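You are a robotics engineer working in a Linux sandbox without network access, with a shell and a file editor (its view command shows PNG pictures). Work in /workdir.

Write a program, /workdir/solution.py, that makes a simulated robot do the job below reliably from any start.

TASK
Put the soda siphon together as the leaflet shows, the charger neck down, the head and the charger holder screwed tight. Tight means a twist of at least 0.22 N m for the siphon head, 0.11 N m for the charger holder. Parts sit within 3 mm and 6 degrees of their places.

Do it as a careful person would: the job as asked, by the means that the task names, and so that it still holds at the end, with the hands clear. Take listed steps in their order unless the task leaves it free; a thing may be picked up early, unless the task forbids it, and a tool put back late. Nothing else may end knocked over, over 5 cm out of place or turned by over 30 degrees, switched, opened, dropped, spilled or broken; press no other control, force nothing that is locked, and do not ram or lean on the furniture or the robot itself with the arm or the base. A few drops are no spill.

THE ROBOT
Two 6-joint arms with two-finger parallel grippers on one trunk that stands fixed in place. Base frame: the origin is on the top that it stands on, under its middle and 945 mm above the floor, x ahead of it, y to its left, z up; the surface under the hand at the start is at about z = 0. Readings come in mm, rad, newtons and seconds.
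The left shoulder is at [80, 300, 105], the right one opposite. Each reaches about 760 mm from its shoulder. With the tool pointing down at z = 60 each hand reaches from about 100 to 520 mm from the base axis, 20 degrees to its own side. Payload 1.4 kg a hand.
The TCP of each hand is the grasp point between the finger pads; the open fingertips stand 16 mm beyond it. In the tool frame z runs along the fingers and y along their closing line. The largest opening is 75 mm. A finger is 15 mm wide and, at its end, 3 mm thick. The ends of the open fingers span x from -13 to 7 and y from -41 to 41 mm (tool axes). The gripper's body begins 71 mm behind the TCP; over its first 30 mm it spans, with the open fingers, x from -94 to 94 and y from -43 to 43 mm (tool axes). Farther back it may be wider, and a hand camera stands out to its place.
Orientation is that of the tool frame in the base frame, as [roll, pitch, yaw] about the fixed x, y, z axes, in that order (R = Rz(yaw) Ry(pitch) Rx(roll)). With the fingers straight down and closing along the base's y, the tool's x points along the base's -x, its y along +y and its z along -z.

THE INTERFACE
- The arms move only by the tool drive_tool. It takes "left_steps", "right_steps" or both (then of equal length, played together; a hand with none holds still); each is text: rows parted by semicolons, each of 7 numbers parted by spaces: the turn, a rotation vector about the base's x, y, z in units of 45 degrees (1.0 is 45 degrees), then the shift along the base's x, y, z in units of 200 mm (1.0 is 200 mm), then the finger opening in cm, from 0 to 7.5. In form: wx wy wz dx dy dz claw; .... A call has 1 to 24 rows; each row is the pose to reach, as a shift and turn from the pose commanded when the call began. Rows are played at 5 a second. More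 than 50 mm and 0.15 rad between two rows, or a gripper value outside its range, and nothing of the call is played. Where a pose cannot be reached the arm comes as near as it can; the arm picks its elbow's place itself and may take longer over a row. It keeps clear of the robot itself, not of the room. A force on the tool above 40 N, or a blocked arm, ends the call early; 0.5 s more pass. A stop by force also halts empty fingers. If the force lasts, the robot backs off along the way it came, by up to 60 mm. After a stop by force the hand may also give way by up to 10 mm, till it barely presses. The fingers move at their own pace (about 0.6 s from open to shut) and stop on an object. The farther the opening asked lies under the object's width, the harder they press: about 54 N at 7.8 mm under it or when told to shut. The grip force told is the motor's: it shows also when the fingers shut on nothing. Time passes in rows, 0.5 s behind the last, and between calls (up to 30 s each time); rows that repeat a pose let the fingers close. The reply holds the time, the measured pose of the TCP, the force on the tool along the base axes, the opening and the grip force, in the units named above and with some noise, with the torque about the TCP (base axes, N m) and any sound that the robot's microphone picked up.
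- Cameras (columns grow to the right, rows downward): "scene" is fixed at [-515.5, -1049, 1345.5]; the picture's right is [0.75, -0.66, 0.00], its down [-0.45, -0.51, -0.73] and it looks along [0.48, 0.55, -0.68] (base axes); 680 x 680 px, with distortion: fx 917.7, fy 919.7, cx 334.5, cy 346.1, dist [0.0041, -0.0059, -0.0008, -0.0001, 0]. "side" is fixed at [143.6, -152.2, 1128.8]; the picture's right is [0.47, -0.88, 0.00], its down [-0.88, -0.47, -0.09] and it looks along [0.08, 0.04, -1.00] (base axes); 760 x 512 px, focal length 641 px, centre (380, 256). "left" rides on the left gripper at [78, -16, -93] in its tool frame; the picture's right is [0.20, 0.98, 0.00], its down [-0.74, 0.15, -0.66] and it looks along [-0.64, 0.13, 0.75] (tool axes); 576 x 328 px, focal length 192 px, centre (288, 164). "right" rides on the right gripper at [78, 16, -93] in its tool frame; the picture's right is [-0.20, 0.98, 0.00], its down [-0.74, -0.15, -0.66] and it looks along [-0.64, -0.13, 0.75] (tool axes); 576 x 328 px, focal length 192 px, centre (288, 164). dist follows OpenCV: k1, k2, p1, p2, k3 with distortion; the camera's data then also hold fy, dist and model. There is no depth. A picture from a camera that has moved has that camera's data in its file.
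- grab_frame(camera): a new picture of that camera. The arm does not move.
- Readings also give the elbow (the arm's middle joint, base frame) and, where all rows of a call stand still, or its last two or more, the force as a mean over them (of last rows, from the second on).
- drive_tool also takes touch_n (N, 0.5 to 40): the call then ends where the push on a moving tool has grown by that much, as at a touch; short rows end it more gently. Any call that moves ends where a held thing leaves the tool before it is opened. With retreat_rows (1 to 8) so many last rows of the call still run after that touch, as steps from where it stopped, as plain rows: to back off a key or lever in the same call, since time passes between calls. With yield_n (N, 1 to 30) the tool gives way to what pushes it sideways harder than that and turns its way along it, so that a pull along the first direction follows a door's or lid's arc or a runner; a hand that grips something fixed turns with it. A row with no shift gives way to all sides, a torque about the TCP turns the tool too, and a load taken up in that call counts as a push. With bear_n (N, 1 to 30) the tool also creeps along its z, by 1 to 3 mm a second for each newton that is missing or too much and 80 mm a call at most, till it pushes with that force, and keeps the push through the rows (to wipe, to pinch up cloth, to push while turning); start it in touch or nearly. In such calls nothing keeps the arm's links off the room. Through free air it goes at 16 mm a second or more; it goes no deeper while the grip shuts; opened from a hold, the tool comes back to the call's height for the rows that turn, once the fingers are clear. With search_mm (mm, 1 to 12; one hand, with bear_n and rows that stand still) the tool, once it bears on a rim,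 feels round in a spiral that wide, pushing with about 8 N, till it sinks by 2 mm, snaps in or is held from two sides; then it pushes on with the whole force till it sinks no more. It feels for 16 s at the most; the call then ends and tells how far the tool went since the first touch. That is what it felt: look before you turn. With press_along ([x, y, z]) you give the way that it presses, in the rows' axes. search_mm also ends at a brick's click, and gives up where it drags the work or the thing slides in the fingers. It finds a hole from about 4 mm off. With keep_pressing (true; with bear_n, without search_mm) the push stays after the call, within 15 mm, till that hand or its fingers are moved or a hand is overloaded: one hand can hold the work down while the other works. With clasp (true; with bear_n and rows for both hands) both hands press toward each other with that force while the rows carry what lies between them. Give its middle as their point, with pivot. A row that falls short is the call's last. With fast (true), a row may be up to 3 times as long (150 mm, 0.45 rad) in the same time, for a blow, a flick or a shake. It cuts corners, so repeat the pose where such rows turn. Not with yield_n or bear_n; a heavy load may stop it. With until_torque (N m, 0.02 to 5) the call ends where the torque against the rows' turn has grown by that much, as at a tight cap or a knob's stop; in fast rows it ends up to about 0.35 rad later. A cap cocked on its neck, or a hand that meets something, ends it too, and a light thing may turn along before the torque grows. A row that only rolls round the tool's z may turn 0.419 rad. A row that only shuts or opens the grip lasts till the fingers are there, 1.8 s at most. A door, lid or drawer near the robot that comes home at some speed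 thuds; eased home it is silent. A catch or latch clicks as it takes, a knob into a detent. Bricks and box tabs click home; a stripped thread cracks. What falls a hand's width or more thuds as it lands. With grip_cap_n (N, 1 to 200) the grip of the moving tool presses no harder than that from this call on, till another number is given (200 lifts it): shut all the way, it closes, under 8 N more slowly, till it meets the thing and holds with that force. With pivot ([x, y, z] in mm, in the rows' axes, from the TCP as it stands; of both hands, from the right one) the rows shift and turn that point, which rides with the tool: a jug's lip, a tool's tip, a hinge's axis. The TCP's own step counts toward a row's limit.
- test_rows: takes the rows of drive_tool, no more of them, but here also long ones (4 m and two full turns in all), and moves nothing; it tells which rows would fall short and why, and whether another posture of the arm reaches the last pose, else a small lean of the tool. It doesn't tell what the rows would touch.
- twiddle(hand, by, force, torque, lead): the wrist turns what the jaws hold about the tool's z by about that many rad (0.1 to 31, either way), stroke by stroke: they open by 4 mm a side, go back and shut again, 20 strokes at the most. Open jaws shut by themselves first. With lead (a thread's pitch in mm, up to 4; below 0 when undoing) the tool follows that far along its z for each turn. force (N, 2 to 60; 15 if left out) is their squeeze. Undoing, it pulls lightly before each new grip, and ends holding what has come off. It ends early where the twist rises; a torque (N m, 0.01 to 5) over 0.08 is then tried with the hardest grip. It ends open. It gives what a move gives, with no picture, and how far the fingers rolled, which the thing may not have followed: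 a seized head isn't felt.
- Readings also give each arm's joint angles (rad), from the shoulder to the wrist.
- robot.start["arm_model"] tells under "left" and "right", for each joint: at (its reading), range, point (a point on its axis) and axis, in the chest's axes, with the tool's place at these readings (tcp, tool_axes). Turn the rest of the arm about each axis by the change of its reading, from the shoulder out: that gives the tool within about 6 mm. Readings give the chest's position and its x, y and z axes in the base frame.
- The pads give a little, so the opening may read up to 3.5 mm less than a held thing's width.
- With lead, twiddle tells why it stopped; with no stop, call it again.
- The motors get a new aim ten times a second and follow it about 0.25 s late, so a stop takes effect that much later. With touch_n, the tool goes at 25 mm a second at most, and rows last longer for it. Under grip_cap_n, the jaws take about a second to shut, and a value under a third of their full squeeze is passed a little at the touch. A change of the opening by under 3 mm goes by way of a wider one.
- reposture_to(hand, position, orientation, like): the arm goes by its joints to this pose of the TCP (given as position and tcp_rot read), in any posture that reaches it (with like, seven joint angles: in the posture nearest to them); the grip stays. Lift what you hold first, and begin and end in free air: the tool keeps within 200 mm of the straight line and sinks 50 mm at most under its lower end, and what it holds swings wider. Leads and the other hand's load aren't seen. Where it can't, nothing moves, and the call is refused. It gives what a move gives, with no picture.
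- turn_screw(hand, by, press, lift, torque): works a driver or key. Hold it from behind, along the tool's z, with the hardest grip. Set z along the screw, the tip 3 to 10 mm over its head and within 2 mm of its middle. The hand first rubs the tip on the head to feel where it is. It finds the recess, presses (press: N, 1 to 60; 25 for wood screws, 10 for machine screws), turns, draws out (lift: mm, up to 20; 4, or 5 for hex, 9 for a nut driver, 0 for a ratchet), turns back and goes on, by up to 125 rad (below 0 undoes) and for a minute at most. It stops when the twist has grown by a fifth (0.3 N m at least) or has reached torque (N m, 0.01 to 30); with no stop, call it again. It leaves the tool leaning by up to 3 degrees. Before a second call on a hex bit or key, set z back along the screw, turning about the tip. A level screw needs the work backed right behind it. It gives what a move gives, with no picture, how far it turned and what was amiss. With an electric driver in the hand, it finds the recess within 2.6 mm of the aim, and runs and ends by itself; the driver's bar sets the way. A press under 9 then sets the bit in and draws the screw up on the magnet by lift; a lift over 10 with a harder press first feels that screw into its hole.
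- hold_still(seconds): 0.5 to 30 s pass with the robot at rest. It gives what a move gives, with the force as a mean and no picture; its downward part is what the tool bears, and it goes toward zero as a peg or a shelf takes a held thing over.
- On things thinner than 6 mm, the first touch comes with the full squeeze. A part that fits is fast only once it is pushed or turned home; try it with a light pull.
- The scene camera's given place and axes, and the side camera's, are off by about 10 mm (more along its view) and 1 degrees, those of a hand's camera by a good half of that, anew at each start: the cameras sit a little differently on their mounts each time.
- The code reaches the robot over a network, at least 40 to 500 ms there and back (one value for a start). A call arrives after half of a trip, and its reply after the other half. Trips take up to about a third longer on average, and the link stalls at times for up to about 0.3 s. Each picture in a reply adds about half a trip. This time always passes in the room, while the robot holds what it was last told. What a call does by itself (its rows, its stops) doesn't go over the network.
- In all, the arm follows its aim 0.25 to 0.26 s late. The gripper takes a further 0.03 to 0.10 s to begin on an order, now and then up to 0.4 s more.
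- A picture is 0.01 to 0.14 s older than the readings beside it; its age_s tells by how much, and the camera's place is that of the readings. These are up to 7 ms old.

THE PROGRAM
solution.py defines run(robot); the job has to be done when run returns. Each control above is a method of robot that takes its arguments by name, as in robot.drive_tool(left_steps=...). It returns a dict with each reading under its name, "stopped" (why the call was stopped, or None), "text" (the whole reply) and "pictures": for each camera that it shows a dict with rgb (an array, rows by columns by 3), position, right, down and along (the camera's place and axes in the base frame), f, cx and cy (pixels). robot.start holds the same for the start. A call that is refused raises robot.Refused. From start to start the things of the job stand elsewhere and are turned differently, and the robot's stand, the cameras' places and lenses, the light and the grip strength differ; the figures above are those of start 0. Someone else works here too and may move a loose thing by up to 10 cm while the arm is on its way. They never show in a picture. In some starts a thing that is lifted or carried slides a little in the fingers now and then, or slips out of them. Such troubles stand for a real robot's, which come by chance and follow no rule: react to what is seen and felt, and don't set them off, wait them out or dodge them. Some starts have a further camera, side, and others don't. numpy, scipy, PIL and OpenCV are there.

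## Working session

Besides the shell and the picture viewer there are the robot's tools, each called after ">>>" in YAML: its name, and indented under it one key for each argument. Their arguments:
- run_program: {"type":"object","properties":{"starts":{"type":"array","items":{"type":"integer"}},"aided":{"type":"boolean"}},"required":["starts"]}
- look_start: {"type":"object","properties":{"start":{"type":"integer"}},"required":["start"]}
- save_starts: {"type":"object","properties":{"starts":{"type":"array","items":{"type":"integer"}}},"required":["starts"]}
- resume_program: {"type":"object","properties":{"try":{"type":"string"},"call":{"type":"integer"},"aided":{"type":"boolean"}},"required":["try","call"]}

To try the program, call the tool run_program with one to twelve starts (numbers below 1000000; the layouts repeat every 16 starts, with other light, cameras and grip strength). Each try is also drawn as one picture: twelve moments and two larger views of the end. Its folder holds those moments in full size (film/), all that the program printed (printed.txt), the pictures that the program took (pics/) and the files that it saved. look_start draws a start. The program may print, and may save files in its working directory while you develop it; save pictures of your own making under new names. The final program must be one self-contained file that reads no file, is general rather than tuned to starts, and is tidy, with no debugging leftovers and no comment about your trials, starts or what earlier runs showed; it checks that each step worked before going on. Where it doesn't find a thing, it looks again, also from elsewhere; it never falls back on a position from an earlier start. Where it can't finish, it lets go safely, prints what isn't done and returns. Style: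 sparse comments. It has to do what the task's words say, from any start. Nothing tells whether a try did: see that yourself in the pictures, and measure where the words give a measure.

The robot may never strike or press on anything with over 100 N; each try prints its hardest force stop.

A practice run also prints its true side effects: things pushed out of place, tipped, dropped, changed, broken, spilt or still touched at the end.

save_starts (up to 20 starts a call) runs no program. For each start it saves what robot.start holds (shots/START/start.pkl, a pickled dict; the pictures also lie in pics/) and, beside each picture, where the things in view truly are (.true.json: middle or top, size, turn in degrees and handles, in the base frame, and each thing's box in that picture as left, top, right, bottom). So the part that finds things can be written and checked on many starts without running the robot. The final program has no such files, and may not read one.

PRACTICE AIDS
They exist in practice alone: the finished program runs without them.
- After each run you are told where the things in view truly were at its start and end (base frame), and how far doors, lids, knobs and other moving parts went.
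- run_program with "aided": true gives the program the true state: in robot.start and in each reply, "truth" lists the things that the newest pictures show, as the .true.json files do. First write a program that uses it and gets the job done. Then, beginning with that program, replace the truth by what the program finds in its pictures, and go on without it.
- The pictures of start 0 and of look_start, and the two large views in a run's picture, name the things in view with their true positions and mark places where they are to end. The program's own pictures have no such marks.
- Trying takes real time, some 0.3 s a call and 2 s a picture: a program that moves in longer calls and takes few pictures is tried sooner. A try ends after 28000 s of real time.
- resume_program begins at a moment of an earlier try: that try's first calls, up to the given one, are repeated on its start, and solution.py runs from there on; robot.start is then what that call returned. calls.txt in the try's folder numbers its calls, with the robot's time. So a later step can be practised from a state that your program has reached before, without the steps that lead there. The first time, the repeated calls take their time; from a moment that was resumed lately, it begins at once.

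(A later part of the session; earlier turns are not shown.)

```bash
cd /workdir; cat src/f_handle.py
```

```text
# ---------------------------------------------------------------- picking up and putting down

SPINS = np.arange(48) * 7.5 * DEG
GOOD = 0.6
PAD = beads(beads((-50, 0, -45), (-9, 0, 12), 20), beads((10, 0, -45), (10, 0, 16), 20), 20).reshape(-1, 3)

Stance = namedtuple('Stance', 'merit R')
Move = namedtuple('Move', 'merit arm grip')


@dataclass(eq=False)
class Grip:
    """A part's pose in tool axes, its width there, the grip's force, and how much less good it is than others.

    A `low` grip is for a lying part. Only a `final` one leaves room to put the part on the bottle."""
    p: np.ndarray
    axis: np.ndarray
    width: float
    force: float
    cost: float = 0
    low: bool = False
    final: bool = True

    @classmethod
    def on(cls, shape, force, z, tilt, short=0, **rest):
        """At height z, the fingers `tilt` degrees off the part's axis and `short` of it."""
        axis = -np.array([np.sin(tilt * DEG), 0, np.cos(tilt * DEG)])
        width = 2 * shape.radius_at(min(z, shape.height - 3))
        return cls(short * unit(across(UP, axis)) - z * axis, axis, width, force, **rest)

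    @property
    def opening(self):
        return min(self.width + (16 if self.low else 28), FULL_OPEN)

    @property
    def z(self):
        return -self.p @ self.axis


def grips(shape, force, *places):
    return [Grip.on(shape, force, *place, cost=0.04 * i) for i, place in enumerate(places)]


def low_grips(shape, force, final, *others):
    """Grips at these heights of a lying part, but for those in which the pads would meet a wider piece of it."""
    (foot, axis), found = shape.lying(0.0), []
    for z in (final, *others):
        for tilt in (90, -90, 76, -76, 104, -104, 62, -62, 118, -118):
            down = turn([0, np.sign(tilt) * np.arcsin(axis[2]), 0]) @ unit(across(UP, Grip.on(shape, force, z, tilt).axis))
            short = max((FINGER @ down).max() + 1.5 - foot[2] - z * axis[2], 2)
            grip = Grip.on(shape, force, z, tilt, short, cost=0.1 + abs(abs(tilt) - 90) / 300, low=True,
                           final=z >= final and abs(tilt) <= 90)
            X = PAD + [0, grip.width / 2 + 1, 0] - grip.p
            if (norm(across(X, grip.axis)) > shape.radius_at(X @ grip.axis)).all():
                found.append(grip)
    return found


GRIPS = {
    'bottle': grips(BOTTLE, 200, (183, 50, 5), (184, 35, 3), (180, 65, 5), (116, 90, 4), (124, 90, 4), (122, -90, 4)),
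    'measuring sleeve': grips(SLEEVE, 15, (56, 35, 1), (56, 50, 2), (60, 42, 2), (55, 65, 4), (54, 78, 4), (54, 90, 4)),
    'riser tube': grips(RISER, 20, (165, 55, 1), (165, 65, 4), (165, 78, 6), (164, 90, 6)),
    'siphon head': grips(HEAD, 40, (67, 42, 4), (65.5, 55, 4.5), (68, 25, 2), (62, 75, 4), (59, 90, 2)),
    'charger': grips(CHARGER, 15, (53, 35), (52, 50), (50, 70, 7), (50, 90, 7)),
    'charger holder': grips(HOLDER, 30, (50, 55), (51, 40), (54, 25), (48, 70, 3), (45, 90, 3))}
LOW_GRIPS = {
    'bottle': low_grips(BOTTLE, 200, 120),
    'measuring sleeve': low_grips(SLEEVE, 15, 55, 28, 10),
    'riser tube': low_grips(RISER, 20, 165, 135, 100, 65),
    'siphon head': low_grips(HEAD, 40, 59, 63),
    'charger': low_grips(CHARGER, 15, 50, 26),
    'charger holder': low_grips(HOLDER, 30, 45, 28, 12)}


def onto(held, p, axis, R):
    """The tool pose nearest to the axes R that has what it holds at (p, axis)."""
    R = turn(swing(R @ held.axis, axis)) @ R
    return p - R @ held.p, R


def way_out(R):
    return unit(UP / 2 - R[..., 2])


def tip_height(p, R, opening):
    return p[..., 2] + (R[..., 2, :] @ np.vstack(finger_corners(opening)).T).min(-1)


def top_merit(stances):
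    return max(stance.merit for stance in stances.values())


def best_move(takes, puts):
    """The arm and grip that suit both ends of a move best."""
    moves = [Move(min(take.merit, puts[key].merit) + 0.05 * (take.merit + puts[key].merit) - key[1].cost, *key)
             for key, take in takes.items() if key in puts and min(take.merit, puts[key].merit) > 0]
    return max(moves, key=lambda move: move.merit, default=Move(-1, None, None))


class Handler(Finder):
    def __init__(self, robot):
        super().__init__(robot)
        self.setbacks = Counter()

    def stance(self, arm, grip, p, axis, lifts, touching):
        """The best tool axes for having a part at (p, axis), coming from behind and rising by `lifts`."""
        sideways = np.cross(UP, axis) if abs(axis[2]) < 0.9 else [0, 1, 0]
        R = turn(SPINS[:, None] * axis) @ basis(axis, sideways) @ basis(grip.axis, [0, 1, 0]).T
        tcp = p - R @ grip.p
        q, room = arm.solve(np.array([tcp + d * way_out(R) for d in (0, 30, 65)] + [tcp + h * UP for h in lifts]), R)
        room = room.min(0)
        ok = np.flatnonzero((room > 0.02) & (tip_height(tcp, R, grip.opening) > 0.5))
        if not len(ok):
            return Stance(-1, None)
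        gap, room = self.gaps(arm, q[:, ok], grip.opening, touching=touching).min((0, 2)), room[ok]
        merit = np.minimum(np.minimum((gap + 2) / 17, room / 0.15), 1)
        stretch = max(norm(p[:2] - ARM_BASE[:2] * [1, arm.side]) - 450, 0)
        merit *= 1 + 0.005 * np.minimum(gap, 40) + 0.4 * np.minimum(room, 0.4) - 0.04 * np.abs(q[0, ok, 5]) - stretch / 900
        return Stance(merit.max(), R[ok[merit.argmax()]])

    def stances(self, keys, p, axis, lifts, touching):
        return {(arm, grip): self.stance(arm, grip, p, axis, lifts, touching) for arm, grip in keys}

    def ways_to_hold(self, part):
        capped = part is self.bottle and part.shape.height > 205
        choice = GRIPS[part.name] + (LOW_GRIPS[part.name] if abs(part.axis[2]) < 0.5 else [])
        return [(arm, grip) for arm in self.arms for grip in choice if not (capped and grip.z > 150)]

    def on_bottle(self, part):
        if part is self.bottle or part.p is None or self.bottle.p is None:
            return False
        return norm(across(part.at(0) - self.bottle.p, UP)) < 25 and part.at(part.shape.height)[2] > 150

    def lift(self, part):
        """How far a part has to rise to be free."""
        if self.on_bottle(part):
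            return max(self.bottle.hull.height + 20 - part.at(0)[2], 1)
        return 40 + 0.7 * max(part.shown[0], 0)

    def takes(self, part, gone=()):
        touching = [part, *gone, self.bottle] if self.on_bottle(part) else [part, *gone]
        takes = self.stances(self.ways_to_hold(part), *part.pose(), [self.lift(part)], touching)
        return {key: Stance(merit * 0.6 ** self.setbacks[key], R) for key, (merit, R) in takes.items()}

    def approach(self, arm, part, grip, R):
        """Bring the open fingers round a part, looking on the way."""
        p, R = onto(grip, *part.pose(), R)
        self.travel(arm, arm.reaching(p + 65 * way_out(R), R), grip.opening)
        self.unsettle(part, 4, 3 * DEG)
        for stage, back in enumerate((22, 0, 0, 0, 0, 0)):
            if not self.look(arm, part) and not self.look(arm, part):
                part.lost = True
                raise Trouble(f'the {part.name} is not where it was')
            p, R = onto(grip, *part.pose(), R)
            if stage > 1 and norm((p - arm.pose()[0]) * [1, 1, 0.8]) < stage:
                return
            arm.grip, arm.way_out = grip, R.T @ way_out(R) * 50
            self.settle(arm, p + back * way_out(R), R, within=1.5 if back else 0.7)
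            self.unsettle(part, 0.7, 0.5 * DEG)
        self.setbacks[arm, grip] += 1
        raise Trouble(f'the {arm.name} hand does not get round the {part.name}')

    def touch_down(self, arm):
        """Sink until the fingertips meet the counter, and learn their height from that."""
        (p, R), free = arm.pose(), np.clip(arm.force[2], 0, 3)
        for depth in (2, 4, 6, 8, 10):
            self.glide(arm, p - depth * UP, R, keep=1)
            if arm.force[2] > free + 2.5:
                miss = -tip_height(*arm.pose(), arm.width)
                self.belief.update(self.belief.twist(arm, p)[2:3], np.array([miss]), 2 * np.eye(1), 4)
                break
        self.ease(arm)

    def shut(self, arm, part):
        for _ in range(2):
            self.jaws(arm, 0, grip_cap_n=arm.grip.force)
            if abs(arm.width - arm.grip.width + 1.5) < 3:
                return
        self.setbacks[arm, arm.grip] += 0.5
        part.lost = True
        raise Trouble(f'the {arm.name} hand has not got the {part.name}')

    def pick(self, arm, part, grip, R):
        self.approach(arm, part, grip, R)
        if tip_height(*arm.pose(), arm.width) < 6 and part is not self.head:
            self.touch_down(arm)
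        self.shut(arm, part)
        lift = self.lift(part)
        self.attach(arm, part)
        self.look(arm, part)
        p, R = arm.pose()
        self.glide(arm, p + lift * UP, R, step=10)
        if arm.pose()[0][2] < p[2] + lift - 6:
            self.glide(arm, p + lift * UP, R, step=10, keep=0.2)
        part.shown = WHOLE
        self.unsettle(part, 1, 2 * DEG)
        self.look(arm, part)

    def held(self, arm):
        return replace(arm.grip, p=arm.part.p, axis=arm.part.axis)

    def let_go(self, arm):
        part = self.detach(arm)
        self.withdraw(arm)
        return part

    def put_down(self, arm, p, axis):
        part = arm.part
        merit, R = self.stance(arm, self.held(arm), p + 8 * UP, axis, [27], [part])
        if merit <= 0:
            raise Trouble(f'the {part.name} cannot be put down there')
        self.travel(arm, arm.reaching(*onto(part, p + 35 * UP, axis, R)))
        for height in (12, -3 * axis[2]):
            self.unsettle(part, 1.5, 2 * DEG)
            self.look(arm, part)
            self.settle(arm, *onto(part, p + height * UP, axis, arm.pose()[1]), within=1)
        self.let_go(arm)
        part.p, part.axis = np.r_[part.p[:2], p[2]], axis
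        self.rest(part, 4)
        part.lost = not self.look(arm, part)
        if part.lost:
            raise Trouble(f'the {part.name} did not stay where it was put')

    def free_rests(self, part, spots):
        """Poses on the counter, clear of all else, that a part may be put down in, with what speaks against each."""
        rests = [(0 * UP, UP, 0)] if part not in (self.riser, self.charger) else []
        if part is not self.bottle:
            rests += [(*part.shape.lying(a), 0.3 if part is self.head else 0.05) for a in np.arange(8) * np.pi / 4]
        for spot in spots:
            for foot, axis, cost in rests:
                with suppose(part, p=spot + foot, axis=axis):
                    balls = part.balls()
                if min((solid.gap(balls[:, :3], hull=True) - balls[:, 3]).min() for solid in self.solids(part)) > 20:
                    yield spot + foot, axis, cost

    def detour(self, part, takes, puts):
        """A move to a place on the counter from which the part is better to take: merit, move and pose."""
        spots = grid(np.arange(170, 400, 45.0), span(180, 45), [0])
        spots = spots[np.argsort(norm(spots - [280, 0, 0]) + 0.3 * norm(spots - part.at(0)))]
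        first_keys, second_keys = ([key for key in ends if ends[key].merit > 0] for ends in (takes, puts))
        best = -1, None, None
        for tried, (p, axis, cost) in enumerate(self.free_rests(part, spots) if second_keys else ()):
            first = best_move(takes, self.stances(first_keys, p, axis, [35], [part]))
            if first.merit - cost > best[0]:
                second = best_move(self.stances(second_keys, p, axis, [40], [part]), puts)
                merit = min(first.merit, max(second.merit, 0.3)) - cost
                best = max(best, (merit, first, (p, axis)), key=lambda b: b[0])
            if best[0] > 1 - 0.005 * tried:
                break
        return best

    def fetch(self, part, puts):
        """Pick a part up so that it can go to the stances `puts`; if need be, put it down elsewhere first."""
        for detours in range(3):
            takes = self.takes(part)
            move = best_move(takes, puts)
            merit, first, pose = self.detour(part, takes, puts) if move.merit < GOOD and detours < 2 else (-1, None, None)
            if first is None or move.merit > max(merit - 0.4, 0):
                break
            self.pick(first.arm, part, first.grip, takes[first.arm, first.grip].R)
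            self.put_down(first.arm, *pose)
            self.park(first.arm)
        if move.arm is None:
            raise Trouble(f'neither hand can take the {part.name} to its place')
        self.pick(move.arm, part, move.grip, takes[move.arm, move.grip].R)
        return move.arm

    def set_aside(self, arm):
        part, held = arm.part, self.held(arm)
        if self.on_bottle(part):
            self.nudge(arm, self.lift(part) * UP, step=10)
        spots = grid(np.arange(130, 430, 40.0), span(400, 40), [0])
        spots = spots[np.argsort(norm(spots - part.at(0)) + self.random.uniform(0, 150, len(spots)))]
        for tried, (p, axis, _) in enumerate(self.free_rests(part, spots)):
            if self.stance(arm, held, p + 8 * UP, axis, [27], [part]).merit > max(1.1 - 0.005 * tried, 0.1):
                return self.put_down(arm, p, axis)
        raise Trouble(f'there is no place to put the {part.name} down')

    def empty_hands(self):
        """Put down on the counter what a hand still holds, and park both."""
        for arm in self.arms:
            if arm.part:
                with suppress(Trouble):
                    self.park(self.other(arm))
                self.set_aside(arm)
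        self.park(*self.arms)
```

```bash
cd /workdir; cat src/g_job.py
```

```text
# ---------------------------------------------------------------- the siphon

@dataclass
class Thread:
    """Pitch, the twist aimed at, and where and how far off upright (degrees) the fingers turn the cap."""
    pitch: float
    twist: float
    z: float
    tilts: tuple
    force: float


@dataclass
class Fit:
    """Heights of a part's lower end over the bottle's foot: at the mouth, on the way in, put in, and when home."""
    mouth: float
    stages: tuple
    rest: float
    home: float
    thread: Thread = None


FITS = {
    'measuring sleeve': Fit(180, (170, 143), 130.3, 130.3),
    'riser tube': Fit(189.3, (179, 140, 90, 42), 29, 29),
    'siphon head': Fit(199, (186, 179, 172), 178, 172, Thread(2.0, 0.44, 63, (45, 55, 65), 40)),
    'charger': Fit(235.5, (225,), 217.5, 217.5),
    'charger holder': Fit(282, (270, 242, 234, 227), 230.8, 226.3, Thread(1.5, 0.36, 48, (50, 60, 70), 30))}
STEADYING = grips(BOTTLE, 40, (114, 90, 4), (122, 90, 4), (124, 95, 4))
LONGEST_STROKE, WIND_UP, FIRM_TWIST = 125 * DEG, 0.03 / DEG, 0.22

Arc = namedtuple('Arc', 'merit tilt start end')
Station = namedtuple('Station', 'merit arm grip R')


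def stacked(heights):
    """Outline and hull of the bottle with these parts on it. The charger leans loosely, so it is in the hull only."""
    shape = hull = BOTTLE
    for part, z in heights.items():
        shape, hull = shape if part.shape is CHARGER else shape.topped(part.shape, z), hull.topped(part.hull, z)
    return dict(shape=shape, hull=hull)


class Job(Handler):
    def __init__(self, robot):
        super().__init__(robot)
        self.fitted, self.to_do = {}, list(self.parts[1:])

    def stack(self, part, z):
        if z is None:
            self.fitted.pop(part, None)
        else:
            self.fitted[part], part.p, part.lost = z, None, False
        vars(self.bottle).update(stacked(self.fitted))

    # Where to work

    def seatings(self, part, keys=None, gone=()):
        fit = FITS[part.name]
        depth = fit.mouth - fit.stages[-1]
        keys = keys or [(arm, grip) for arm, grip in self.ways_to_hold(part) if grip.final]
        touching = [self.bottle, part, *gone] + [self.charger] * (part is self.holder)
        return self.stances(keys, self.bottle.at(fit.stages[-1]), self.bottle.axis, [depth / 2, depth + 25], touching)

    def arc(self, arm, part, gone=()):
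        """The best slant and the azimuths between which a hand can turn a cap."""
        fit, best = FITS[part.name], Arc(-1, 0, 0, 0)
        p, opening = self.bottle.at(fit.home + fit.thread.z + 3), Grip.on(part.shape, 0, fit.thread.z, 0).opening
        azimuths = span(np.pi, 4 * DEG) + bearing(p - ARM_BASE * [1, arm.side, 1])
        for tilt in np.array(fit.thread.tilts) * DEG:
            R = slanted(level(azimuths), tilt)
            q, room = arm.solve(np.array([p + 0 * way_out(R), p + 55 * way_out(R)]), R)
            ok = (room[0] > 0.08) & (room[1] > 0.02)
            ok[ok] = self.gaps(arm, q[:, ok], opening, touching=[self.bottle, part, *gone]).min((0, 2)) > 15
            for a, b in np.flatnonzero(np.diff(np.r_[0, ok, 0])).reshape(-1, 2):
                middle, swept = (azimuths[a] + azimuths[b - 1]) / 2, min(azimuths[b - 1] - azimuths[a], LONGEST_STROKE)
                merit = (swept - 30 * DEG) / (75 * DEG) - 0.2 * abs(tilt - 55 * DEG)
                best = max(best, Arc(merit, tilt, middle + swept / 2, middle - swept / 2))
        return best

    def station(self, part, gone=()):
        """The best way for one hand to steady the bottle while the other turns a cap."""
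        best = Station(-1, None, None, None)
        for arm in self.arms:
            for grip in STEADYING:
                merit, R = self.stance(arm, grip, self.bottle.p, UP, [], [self.bottle, part, *gone])
                if merit - grip.cost > max(best.merit, 0):
                    with arm.supposed_at(arm.reaching(*onto(grip, self.bottle.p, UP, R))):
                        merit = min(merit - grip.cost, self.arc(self.other(arm), part, gone).merit)
                    best = max(best, Station(merit, arm, grip, R), key=lambda station: station.merit)
        return best

    def transfer_merit(self, part, gone):
        """How well the bottle's place suits bringing a part onto it."""
        puts = self.seatings(part, gone=gone)
        if part.lost or top_merit(puts) <= 0:
            return top_merit(puts)
        takes = self.takes(part, gone)
        merit = max(best_move(takes, puts).merit, GOOD + 0.05 if part.shown == WHOLE else 0.3)
        with suppose(self.bottle, p=None):
            in_the_way = top_merit(takes) < GOOD and top_merit(self.takes(part, gone)) > max(top_merit(takes), 0) + 0.1
        return min(merit, top_merit(puts), top_merit(takes) if in_the_way else merit)

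    def workability(self, foot, enough):
        """How well the steps still to do would go with the bottle there."""
        merit, heights = 2, dict(self.fitted)
        for i, part in enumerate(self.to_do):
            gone = self.to_do[:i]
            with suppose(self.bottle, p=foot, axis=UP, **stacked(heights)):
                if FITS[part.name].thread:
                    merit = min(merit, self.station(part, gone).merit)
                if part not in self.fitted and merit > enough:
                    merit = min(merit, self.transfer_merit(part, gone))
            if merit <= enough:
                break
            heights[part] = FITS[part.name].home
        return merit

    def place_bottle(self):
        """Stand the bottle where both hands can work on it, unless they can where it is; tells whether it was moved."""
        bottle = self.bottle
        best = (self.workability(bottle.p, 0) if bottle.axis[2] > 0.9 else -1) + 0.15, None, None
        if best[0] > (0.35 if self.fitted else GOOD + 0.15):
            return False
        takes = self.takes(bottle)
        keys = [key for key in takes if takes[key].merit > 0]
        spots = grid(np.arange(210, 420, 25.0), span(175, 25), [0])
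        spots = spots[np.argsort(norm(spots - [335, 0, 0]) + 0.35 * norm(spots - bottle.p))]
        for tried, (foot, _, _) in enumerate(self.free_rests(bottle, spots)):
            puts = self.stances(keys, foot, UP, [35], [bottle])
            merit = max(best_move(takes, puts).merit, GOOD - 0.1)
            if merit > best[0]:
                best = max(best, (min(merit, self.workability(foot, best[0])), foot), key=lambda b: b[0])
            if best[0] > 1 - 0.008 * tried:
                break
        if best[1] is not None:
            arm = self.fetch(bottle, self.stances(self.ways_to_hold(bottle), best[1], UP, [35], [bottle]))
            self.put_down(arm, best[1], UP)
            self.park(arm)
        return best[1] is not None

    # Putting a part in

    def over(self, arm, height):
        """The tool pose that has the held part on the bottle's axis; the holder first seeks the charger's top."""
        p = self.bottle.at(height)
        if arm.part is self.holder:
            p = p + across(self.charger.at(CHARGER.height) - p, UP) * np.clip((height - 250) / 40, 0, 0.6)
        return onto(arm.part, p, self.bottle.axis, arm.pose()[1])

    def height(self, part):
        return (part.at(0) - self.bottle.p) @ self.bottle.axis

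    def expect(self, part, z):
        part.p, part.axis, part.shown = self.bottle.at(z), self.bottle.axis, WHOLE
        if part is self.charger:
            self.belief.reset(part, 3, 6 * DEG, 10)
        else:
            self.belief.reset(part, np.array([2, 2, 5]), 2 * DEG, part.shape.height)

    def watch(self, arm):
        """Both hands look at the held part and at what it goes onto; returns what neither sees."""
        part, bottle = arm.part, self.bottle
        self.unsettle(part, 0.3, 0.3 * DEG)
        self.unsettle(bottle, 0.3, 0)
        things = [bottle, part] + [self.charger] * bool(part is self.holder and self.height(part) > 275)
        seen = self.look(arm, part, bottle) + self.look(self.other(arm), *things)
        return [thing for thing in things if thing not in seen]

    def post(self, arm, earlier):
        """Send the free hand to look across the direction in which the held part's place is least sure."""
        part, fit, helper = arm.part, FITS[arm.part.name], self.other(arm)
        unsure = np.r_[np.linalg.eigh(self.belief.spread(part, self.bottle, part.at(0))[:2, :2])[1][:, 1], 0]
        p, R = self.over(arm, fit.stages[-1])
        swept = np.vstack([arm.q, arm.reaching(np.array([p, (p + arm.pose()[0]) / 2, p + 50 * way_out(R)]), R)])
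        X, (foot, axis) = self.bottle.at(fit.mouth + 5), part.pose()
        with arm.supposed_at(swept), suppose(part, arm=None, p=foot, axis=axis):
            q = self.viewpoint(helper, X, [190, 220, 260], [5, 15, 30],
                               lambda ray: ray[:, 2] - 4 * (ray @ unsure) ** 2 + unlike(ray, earlier), self.bottle)
        self.travel(helper, q, FULL_OPEN)
        earlier.append(helper.gaze(X))

    def centre(self, arm):
        """Line the held part up just over the mouth; tells how far off it may still be."""
        part, height = arm.part, FITS[arm.part.name].mouth + 5
        for _ in range(4):
            self.settle(arm, *self.over(arm, height), about=part.at(0))
            self.watch(arm)
            p, R = self.over(arm, height)
            if norm(across(p + R @ part.p - part.at(0), UP)) < 0.7 and norm(part.pose()[1] - self.bottle.axis) < 1.5 * DEG:
                break
        return np.sqrt(np.linalg.eigvalsh(self.belief.spread(part, self.bottle, part.at(0))[:2, :2])[1])

    def lower(self, arm):
        """Lower the held part stage by stage; tells whether it went in."""
        part, fit = arm.part, FITS[arm.part.name]
        for height in fit.stages:
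            for _ in range(2):
                self.glide(arm, *self.over(arm, height), step=8, about=part.at(0))
                self.watch(arm)
                if self.height(part) < max(height + 4, fit.rest + 3):
                    break
            else:
                return False
        return True

    def insert(self, arm):
        part, fit, rays = arm.part, FITS[arm.part.name], []
        held = self.held(arm)
        merit, R = self.seatings(part, [(arm, held)])[arm, held]
        if merit <= 0:
            self.setbacks[arm, arm.grip] += 1
            raise Trouble(f'the {part.name} has turned in the hand')
        self.travel(arm, arm.reaching(*onto(part, self.bottle.at(fit.mouth + 25), self.bottle.axis, R)))
        if part is self.holder:
            self.expect(self.charger, self.fitted[self.charger])
        self.unsettle(part, 2, 3 * DEG)
        self.look(arm, part, self.bottle)
        blind = 0
        for attempt in range(6):
            self.post(arm, rays)
            if unseen := self.watch(arm):
                blind += 1
                if blind == 3:
                    self.bottle.lost = self.bottle in unseen
                    raise Trouble(f'the {unseen[0].name} is not seen where it should be')
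            elif (self.centre(arm) < 1.2 or attempt) and self.lower(arm):
                self.let_go(arm)
                return
            if self.height(part) < fit.mouth + 2:
                self.nudge(arm, (fit.mouth + 6 - self.height(part)) * UP, step=10)
        raise Trouble(f'the {part.name} does not go in')

    def seated(self, part, z, posted=None):
        """Whether a part is seen to sit on the bottle at height z. If it sits amiss, its pose is kept."""
        self.stack(part, None)
        X, rays, sightings = self.bottle.at((z + part.shape.height + 130) / 2), [], []
        for attempt in range(3):
            self.expect(part, z)
            arm = posted or self.arms[attempt % 2]
            if posted:
                self.look(self.other(arm), self.bottle, part)
            else:
                self.park(self.other(arm))
                self.travel(arm, self.viewpoint(arm, X, [200, 230, 260], [15, 25, 35],
                                                lambda ray: 2 * ray[:, 2] + unlike(ray, rays), part, self.bottle), FULL_OPEN)
            posted = None
            rays.append(arm.gaze(X))
            seen = self.look(arm, self.bottle, part)
            off, lean = self.height(part) - z, norm(part.axis - self.bottle.axis)
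            aside = norm(across(part.at(max(FITS[part.name].stages[0] - z, 0)) - self.bottle.p, self.bottle.axis))
            if len(seen) == 2 and abs(off) < 3 and aside < 4 and lean < (14 if part is self.charger else 5) * DEG:
                self.stack(part, z)
                return True
            if part in seen and off > -3:
                sightings.append(part.pose())
        part.lost = len(sightings) < 2
        if sightings:
            part.p, part.axis = np.mean(sightings, 0)
        return False

    def check_top(self):
        """Make sure that the last part put in loosely is still there; if not, it has to be put in again."""
        for part, z in list(self.fitted.items())[-1:]:
            if not FITS[part.name].thread and not self.seated(part, z):
                self.to_do.insert(0, part)
                raise Trouble(f'the {part.name} has come off')

    def fit(self, part, again):
        rest = FITS[part.name].rest
        if again and (part.p is None or self.on_bottle(part)) and self.seated(part, rest):
            return
        self.park(*self.arms)
        if part.lost:
            self.locate(part)
        if (self.place_bottle() or again) and not self.on_bottle(part):
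            self.check_top()
            self.park(*self.arms)
        arm = self.fetch(part, self.seatings(part))
        self.insert(arm)
        if not self.seated(part, rest, self.other(arm)):
            raise Trouble(f'the {part.name} does not sit right')

    # Screwing a cap on

    def ring(self, arm, part, arc, azimuths, press=0):
        p = self.bottle.at(self.fitted[part] + FITS[part.name].thread.z)
        return arm.reaching(p - np.multiply.outer(press, UP), slanted(level(np.array(azimuths)), arc.tilt))

    def stroke(self, arm, part, arc, angle, force):
        """Shut the jaws on the cap at the arc's start and turn it."""
        t = np.linspace(0, 1, int(angle / (7 * DEG)) + 2)
        q = self.ring(arm, part, arc, arc.start - angle * t, t * angle / (60 * DEG))
        self.play(arm, np.vstack([q[:1], q[:1], q]), openings=[arm.grip.opening] + [0] * (len(q) + 1), grip_cap_n=force)
        if arm.width < arm.grip.width - 5:
            raise Trouble(f'the fingers have slipped off the {part.name}')

    def swing_back(self, arm, part, arc, angle):
        """Open the jaws, go back by the angle turned, and look again."""
        fit = FITS[part.name]
        self.stack(part, max(self.fitted[part] - angle / (2 * np.pi) * fit.thread.pitch, fit.home))
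        q = self.ring(arm, part, arc, np.linspace(arc.start - angle, arc.start, int(angle / (16 * DEG)) + 2))
        path = np.vstack([arm.aim, q[1:], q[-1:]])
        self.play(arm, path, openings=[arm.grip.opening] * len(path), fast=True)
        self.belief.loosen(self.bottle, np.array([0.7, 0.7, 0]), 0.2 * DEG, 115)
        self.look(arm, self.bottle)

    def snug(self, arm, part, arc):
        """Turn on in small steps, with the hardest grip, until both arms feel the twist."""
        aim, steady, swept, strain = FITS[part.name].thread.twist, self.other(arm), 0, 0
        while swept < 7 * np.pi:
            self.stroke(arm, part, arc, 0, 200)
            angle, step = 0, 8 * DEG
            while angle + step <= arc.start - arc.end:
                self.play(arm, self.ring(arm, part, arc, arc.start - angle - step * np.array([0.5, 1, 1, 1]), 1), keep=1)
                angle, twist = angle + step, (arm.torque[2] - steady.torque[2]) / 2
                strain += step * max(twist - FIRM_TWIST, 0)
                if twist > aim or strain > 2.5 * DEG:
                    return
                step = np.clip((aim - twist) / WIND_UP, 3 * DEG, (10 if swept + angle < np.pi / 2 else 16) * DEG)
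            swept += angle
            self.swing_back(arm, part, arc, angle)
        raise Trouble(f'the {part.name} does not get tight')

    def tighten(self, part):
        fit = FITS[part.name]
        self.charger.p = None if self.charger in self.fitted else self.charger.p
        self.park(*self.arms)
        self.place_bottle()
        merit, steady, grip, R = self.station(part)
        if merit <= 0:
            raise Trouble(f'the hands find no room to screw the {part.name} on')
        self.approach(steady, self.bottle, grip, R)
        self.shut(steady, self.bottle)
        self.belief.loosen(self.bottle, np.array([1.5, 1.5, 0]), 0.3 * DEG, 115)
        self.look(steady, self.bottle)
        arm = self.other(steady)
        arc = self.arc(arm, part)
        if arc.merit <= 0:
            raise Trouble(f'the {arm.name} hand has no room to turn the {part.name}')
        grip = Grip.on(self.bottle.shape, fit.thread.force, self.fitted[part] + fit.thread.z, arc.tilt / DEG)
        self.approach(arm, self.bottle, grip, slanted(level(arc.start), arc.tilt))
        while (free := (self.fitted[part] - fit.home) / fit.thread.pitch * 2 * np.pi - 20 * DEG) > 5 * DEG:
            angle = free / np.ceil(free / (arc.start - arc.end))
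            self.stroke(arm, part, arc, angle, grip.force)
            self.swing_back(arm, part, arc, angle)
        self.snug(arm, part, arc)
        self.withdraw(arm)
        self.withdraw(steady)
        self.belief.loosen(self.bottle, np.array([3, 3, 0]), 0.3 * DEG)
        if not self.seated(part, fit.home):
            if not part.lost and self.height(part) < fit.rest + 3:
                self.stack(part, np.clip(self.height(part) - 1, fit.home, fit.rest))
            raise Trouble(f'the {part.name} is not screwed home')

    # The whole job

    def mount(self, part, again):
        if self.leaflet.p is None:
            self.survey()
        self.empty_hands()
        if self.bottle.lost:
            self.locate(self.bottle)
        if part not in self.fitted:
            self.fit(part, again)
        if FITS[part.name].thread:
            self.tighten(part)

    def clear_away(self):
        for _ in range(3):
            with suppress(Trouble):
                return self.empty_hands()
        for arm in self.arms:
            with suppress(Trouble):
                if arm.part:
                    self.let_go(arm)
                self.park(arm)

    def assemble(self):
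        troubles = {part: Counter() for part in self.to_do}
        while self.to_do:
            part, met = self.to_do[0], troubles[self.to_do[0]]
            if met.total() >= 16 or max(met.values(), default=0) >= 6:
                print(f'Not done: {", ".join(part.name for part in self.to_do)}.')
                break
            try:
                self.mount(part, bool(met))
                print(f'The {self.to_do.pop(0).name} is in place.')
            except Trouble as trouble:
                met[str(trouble)] += 1
                print(f'Working on the {part.name}: {trouble}.')
        self.clear_away()


def run(robot):
    Job(robot).assemble()
```

```bash
cd /workdir; cat wrap.py; cat x6.py; cat mk.sh lg.sh
```

```text
# ---- development wrapper
import pickle,time,traceback,os,copy
np.set_printoptions(precision=1,suppress=True,linewidth=200)
NM={'siphon bottle':'bottle','measuring sleeve':'sleeve','riser tube':'riser','gas charger':'charger','siphon head':'head','charger holder':'holder'}
KEY={'bottle':'bottle','measuring sleeve':'sleeve','riser tube':'riser','charger':'charger','siphon head':'head','charger holder':'holder'}
class Dev:
    def __init__(s,robot):
        s.r=robot; s.start=robot.start; s.Refused=robot.Refused; s.T={}; s.n=0; s.f=open('dev.txt','w',buffering=1); s.lf=open('calls.pkl','wb'); s.w=None; s.t0=time.time(); s.t=0; s.truth(robot.start); os.makedirs('ov',exist_ok=True); s.keep('start',{},robot.start); s.hook=None
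    def keep(s,name,kw,rep): pickle.dump((name,kw,rep),s.lf); s.lf.flush()
    def truth(s,rep):
        s.fresh=set()
        for t in rep.get('truth',[]): s.T[NM.get(t['name'],t['name'])]=t; s.fresh.add(NM.get(t['name'],t['name']))
    def say(s,*a): print(f'[{s.n} {time.time()-s.t0:.0f}s]',*a,file=s.f)
    def __getattr__(s,name):
        def call(**kw):
            rep=getattr(s.r,name)(**kw); s.n+=1; s.truth(rep); s.keep(name,kw,rep)
            if name!='grab_frame':
                h='left' if 'left_steps' in kw else 'right'; rows=kw.get(h+'_steps','').split(';'); s.t=rep.get('time_s',0)
                last=np.array(rows[-1].split(),float) if rows[0] else np.zeros(7)
                snd=[l for l in rep['text'].split('\n') if not l.startswith(('left_','right_','time_s','chest','truth','left joints allow','right joints allow','stopped'))]
                s.say(name[:5],h[0],len(rows),'d',last[3:6]*200,'w%.0f'%(45*norm(last[:3])),{k:v for k,v in kw.items() if 'steps' not in k} or '','P',np.array(rep[h+'_position']),'F',np.array(rep[h+'_force']),'Tz',rep[h+'_ft_torque'][2],rep[('left' if h=='right' else 'right')+'_ft_torque'][2],'g',rep[h+'_gripper_width'],rep[h+'_gripper_force'],'STOP '+rep['stopped'] if rep['stopped'] else '','SND '+' '.join(snd)[:200] if ''.join(snd).strip() else '')
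            return rep
        return call
def brief(x):
    if isinstance(x,(Arm,Part)): return x.name.split()[-1]
    if isinstance(x,Grip): return f'{x.z:.0f}/{np.arctan2(-x.axis[0],-x.axis[2])/DEG:.0f}'
    if isinstance(x,np.ndarray): return f'az{bearing(-x[:,0])/DEG:.0f}' if x.shape==(3,3) else str(x) if x.size<7 else '..'
    if isinstance(x,(tuple,list)): return '('+','.join(brief(y) for y in x[:7])+')'
    if isinstance(x,(float,np.floating)): return f'{x:.2f}'
    return '..' if isinstance(x,(dict,Shot)) else str(x)
def spy(w,dev):
    dev.w=w; w.dev=dev; hv=w.hand_view; see=w.see; sight=w.sight; picture=w.picture; ids={}
    def pic(arm): p=picture(arm); p['id']=dev.n; return p
    def hand_view(arm,pic):
        v=hv(arm,pic); v.im=(255*(pic['rgb'][:,:,::-1]/255.)**.7).astype(np.uint8).copy(); v.id=pic.get('id',0); v.txt=arm.name[0]+str(v.id)
        if not os.path.exists(f'ov/{v.id:04d}.jpg'): dump(v)
        return v
    def dump(v):
        im=v.im[::-1,::-1].copy(); cv2.putText(im,v.txt,(4,14),0,.45,(0,255,255),1); cv2.imwrite(f'ov/{v.id:04d}.jpg',im,[cv2.IMWRITE_JPEG_QUALITY,95])
    def sight2(arm,view,part,*a,**k):
        s=sight(arm,view,part,*a,**k); dev.s=s; return s
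    def see2(arm,view,part,*a,**k):
        ok=see(arm,view,part,*a,**k); s=dev.s; key=KEY[part.name]
        X,_=view.visible(*view.edge_points(part.shape,s.p,s.axis,part.shown))
        for u in np.round(view.pixels(X)).astype(int) if len(X) else []: view.im[u[1],u[0]]=(0,255,0) if ok else (0,0,255)
        view.txt+=f' {key[:3]} {s.quality:.2f}'; dump(view); t=dev.T.get(key) if key in dev.fresh and view.id==dev.n else None
        dev.say('   see',arm.name[0],key,bool(ok),f'q{s.quality:.2f} n{s.count}','sh',s.shift,'rot',rotvec(s.R)/DEG,'est',part.at(90 if part is w.bottle else part.shape.height/2),part.pose()[1][:2]/DEG,*(['true',t['centre'],t['tilt']] if t else []))
        return ok
    w.hand_view,w.see,w.sight,w.picture=hand_view,see2,sight2,pic
    def trace(name,pre=True):
        f=getattr(w,name)
        def g(*a,**k):
            if pre: dev.say('>>',name,*[brief(x) for x in a],f't={dev.t:.0f}')
            if dev.hook: dev.hook(name,*a)
            try: r=f(*a,**k)
            except Trouble as e:
                if not hasattr(e,'said'): dev.say('TROUBLE',name,e); e.said=1
                raise
            if r is not None: dev.say('<<',name,brief(r))
            return r
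        setattr(w,name,g)
    for n in 'survey mount locate approach pick put_down insert post lower seated tighten snug let_go clear_away'.split(): trace(n)
    for n in 'centre detour find travel withdraw'.split(): trace(n,False)
    route=w.route
    def route2(arm,goal):
        try: return route(arm,goal)
        except Trouble:
            pickle.dump(dict(arm=arm.name,goal=goal,arms=[dict(read=a.read,error=a.error,width=a.width,part=a.part and a.part.name,grip=a.grip and vars(a.grip)) for a in w.arms],parts=[dict(p=p.p,axis=p.axis,shown=p.shown,lost=p.lost) for p in w.parts],boxes=[dict(p=b.p,R=b.R) for b in w.boxes],fitted={p.name:z for p,z in w.fitted.items()}),open(f'route{dev.n}.pkl','wb')); raise
    w.route=route2
    watch=w.watch
    def watch2(arm):
        r=watch(arm); part=arm.part; b=w.bottle; h=w.height(part); z=max(FITS[part.name].mouth-h,0) if not FITS[part.name].thread else 0
        dev.say('OFFSET',across(part.at(z)-b.p,b.axis)[:2],'h %.1f'%h,(part.pose()[1]-b.axis)[:2]/DEG); return r
    w.watch=watch2
    seated=w.seated; stack=w.stack
    def stack2(part,z):
        if z is not None and part.p is not None: dev.say('SEAT',part.name,'dz %.1f'%(w.height(part)-z),'top off',across(part.at(part.shape.height)-w.bottle.p,w.bottle.axis)[:2],'lean',(part.axis-w.bottle.axis)[:2]/DEG)
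        stack(part,z)
    w.stack=stack2
HOOK=None
def run(robot):
    dev=Dev(robot)
    try:
        w=Job(dev); spy(w,dev)
        if HOOK: HOOK(w,dev)
        w.assemble()
    except Exception: dev.say(traceback.format_exc()); print(traceback.format_exc()[-900:])
    dev.say('END',f't={dev.t:.0f} cpu={time.process_time():.0f}')
def HOOK(w,dev):
    rng=np.random.default_rng(int(abs(dev.start['left_position'][0]*1000+dev.start['right_position'][1]*37))); drive=w.drive; st={'armed':False}; done=set()
    def hook(name,*a):
        if name=='insert' and a[0].part not in done: done.add(a[0].part); st['armed']=True
    dev.hook=hook
    def drive2(arm,commands,openings,**o):
        if st['armed'] and arm.part:
            st['armed']=False; n=len(commands); k=int(rng.integers(1,max(n-1,2))); part=arm.part; commands=commands[:k+2]; op=np.array(openings[:k+2],float); op[k:]=arm.grip.width+8
            with arm.supposed_at(commands[min(k,len(commands)-1)]-arm.lead+arm.bias): st[part]=part.at(part.shape.height/2); low=min(part.at(0)[2],part.at(part.shape.height)[2])
            dev.say('DROP',part.name,'row',k,n,'at',st[part],'low %.0f'%low); arm.opening=op[-1]
            try: drive(arm,commands,op); arm.opening=0; drive(arm,commands[-1:].repeat(2,0),[0,0])
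            finally:
                if arm.part: w.lose(arm)
            raise Trouble('dropped')
        return drive(arm,commands,openings,**o)
    w.drive=drive2; locate=w.locate
    def locate2(part):
        try: locate(part)
        except Trouble: t=dev.T.get(KEY[part.name],{}); dev.say('MISSING',part.name,t.get('centre'),t.get('tilt')); raise
        t=dev.T[KEY[part.name]]; m=part.at(part.shape.height/2); dev.say('FOUND',part.name,m,part.axis,'true',t['centre'],t['tilt'],'scatter %.0f'%norm((m-st.get(part,m))[:2]),'bottle %.0f'%norm((m-w.bottle.p)[:2]))
    w.locate=locate2
#!/bin/bash
cd /workdir; cat src/[a-z]_*.py wrap.py "$@" > solution.py
#!/bin/bash
# lg.sh RUN from to [grep]
awk -v a=$2 -v b=$3 '{n=substr($1,2)+0; if ($1 !~ /^\[/ || (n>=a && n<=b)) print}' /workdir/runs/$1*/dev.txt | grep -E "${4:-.}" | sed -E 's/ +/ /g; s/\[ /[/g; s/ \]/]/g; s/\.0([],])/\1/g; s/ [0-9]+s\]/]/' | cut -c1-${W:-190}
```

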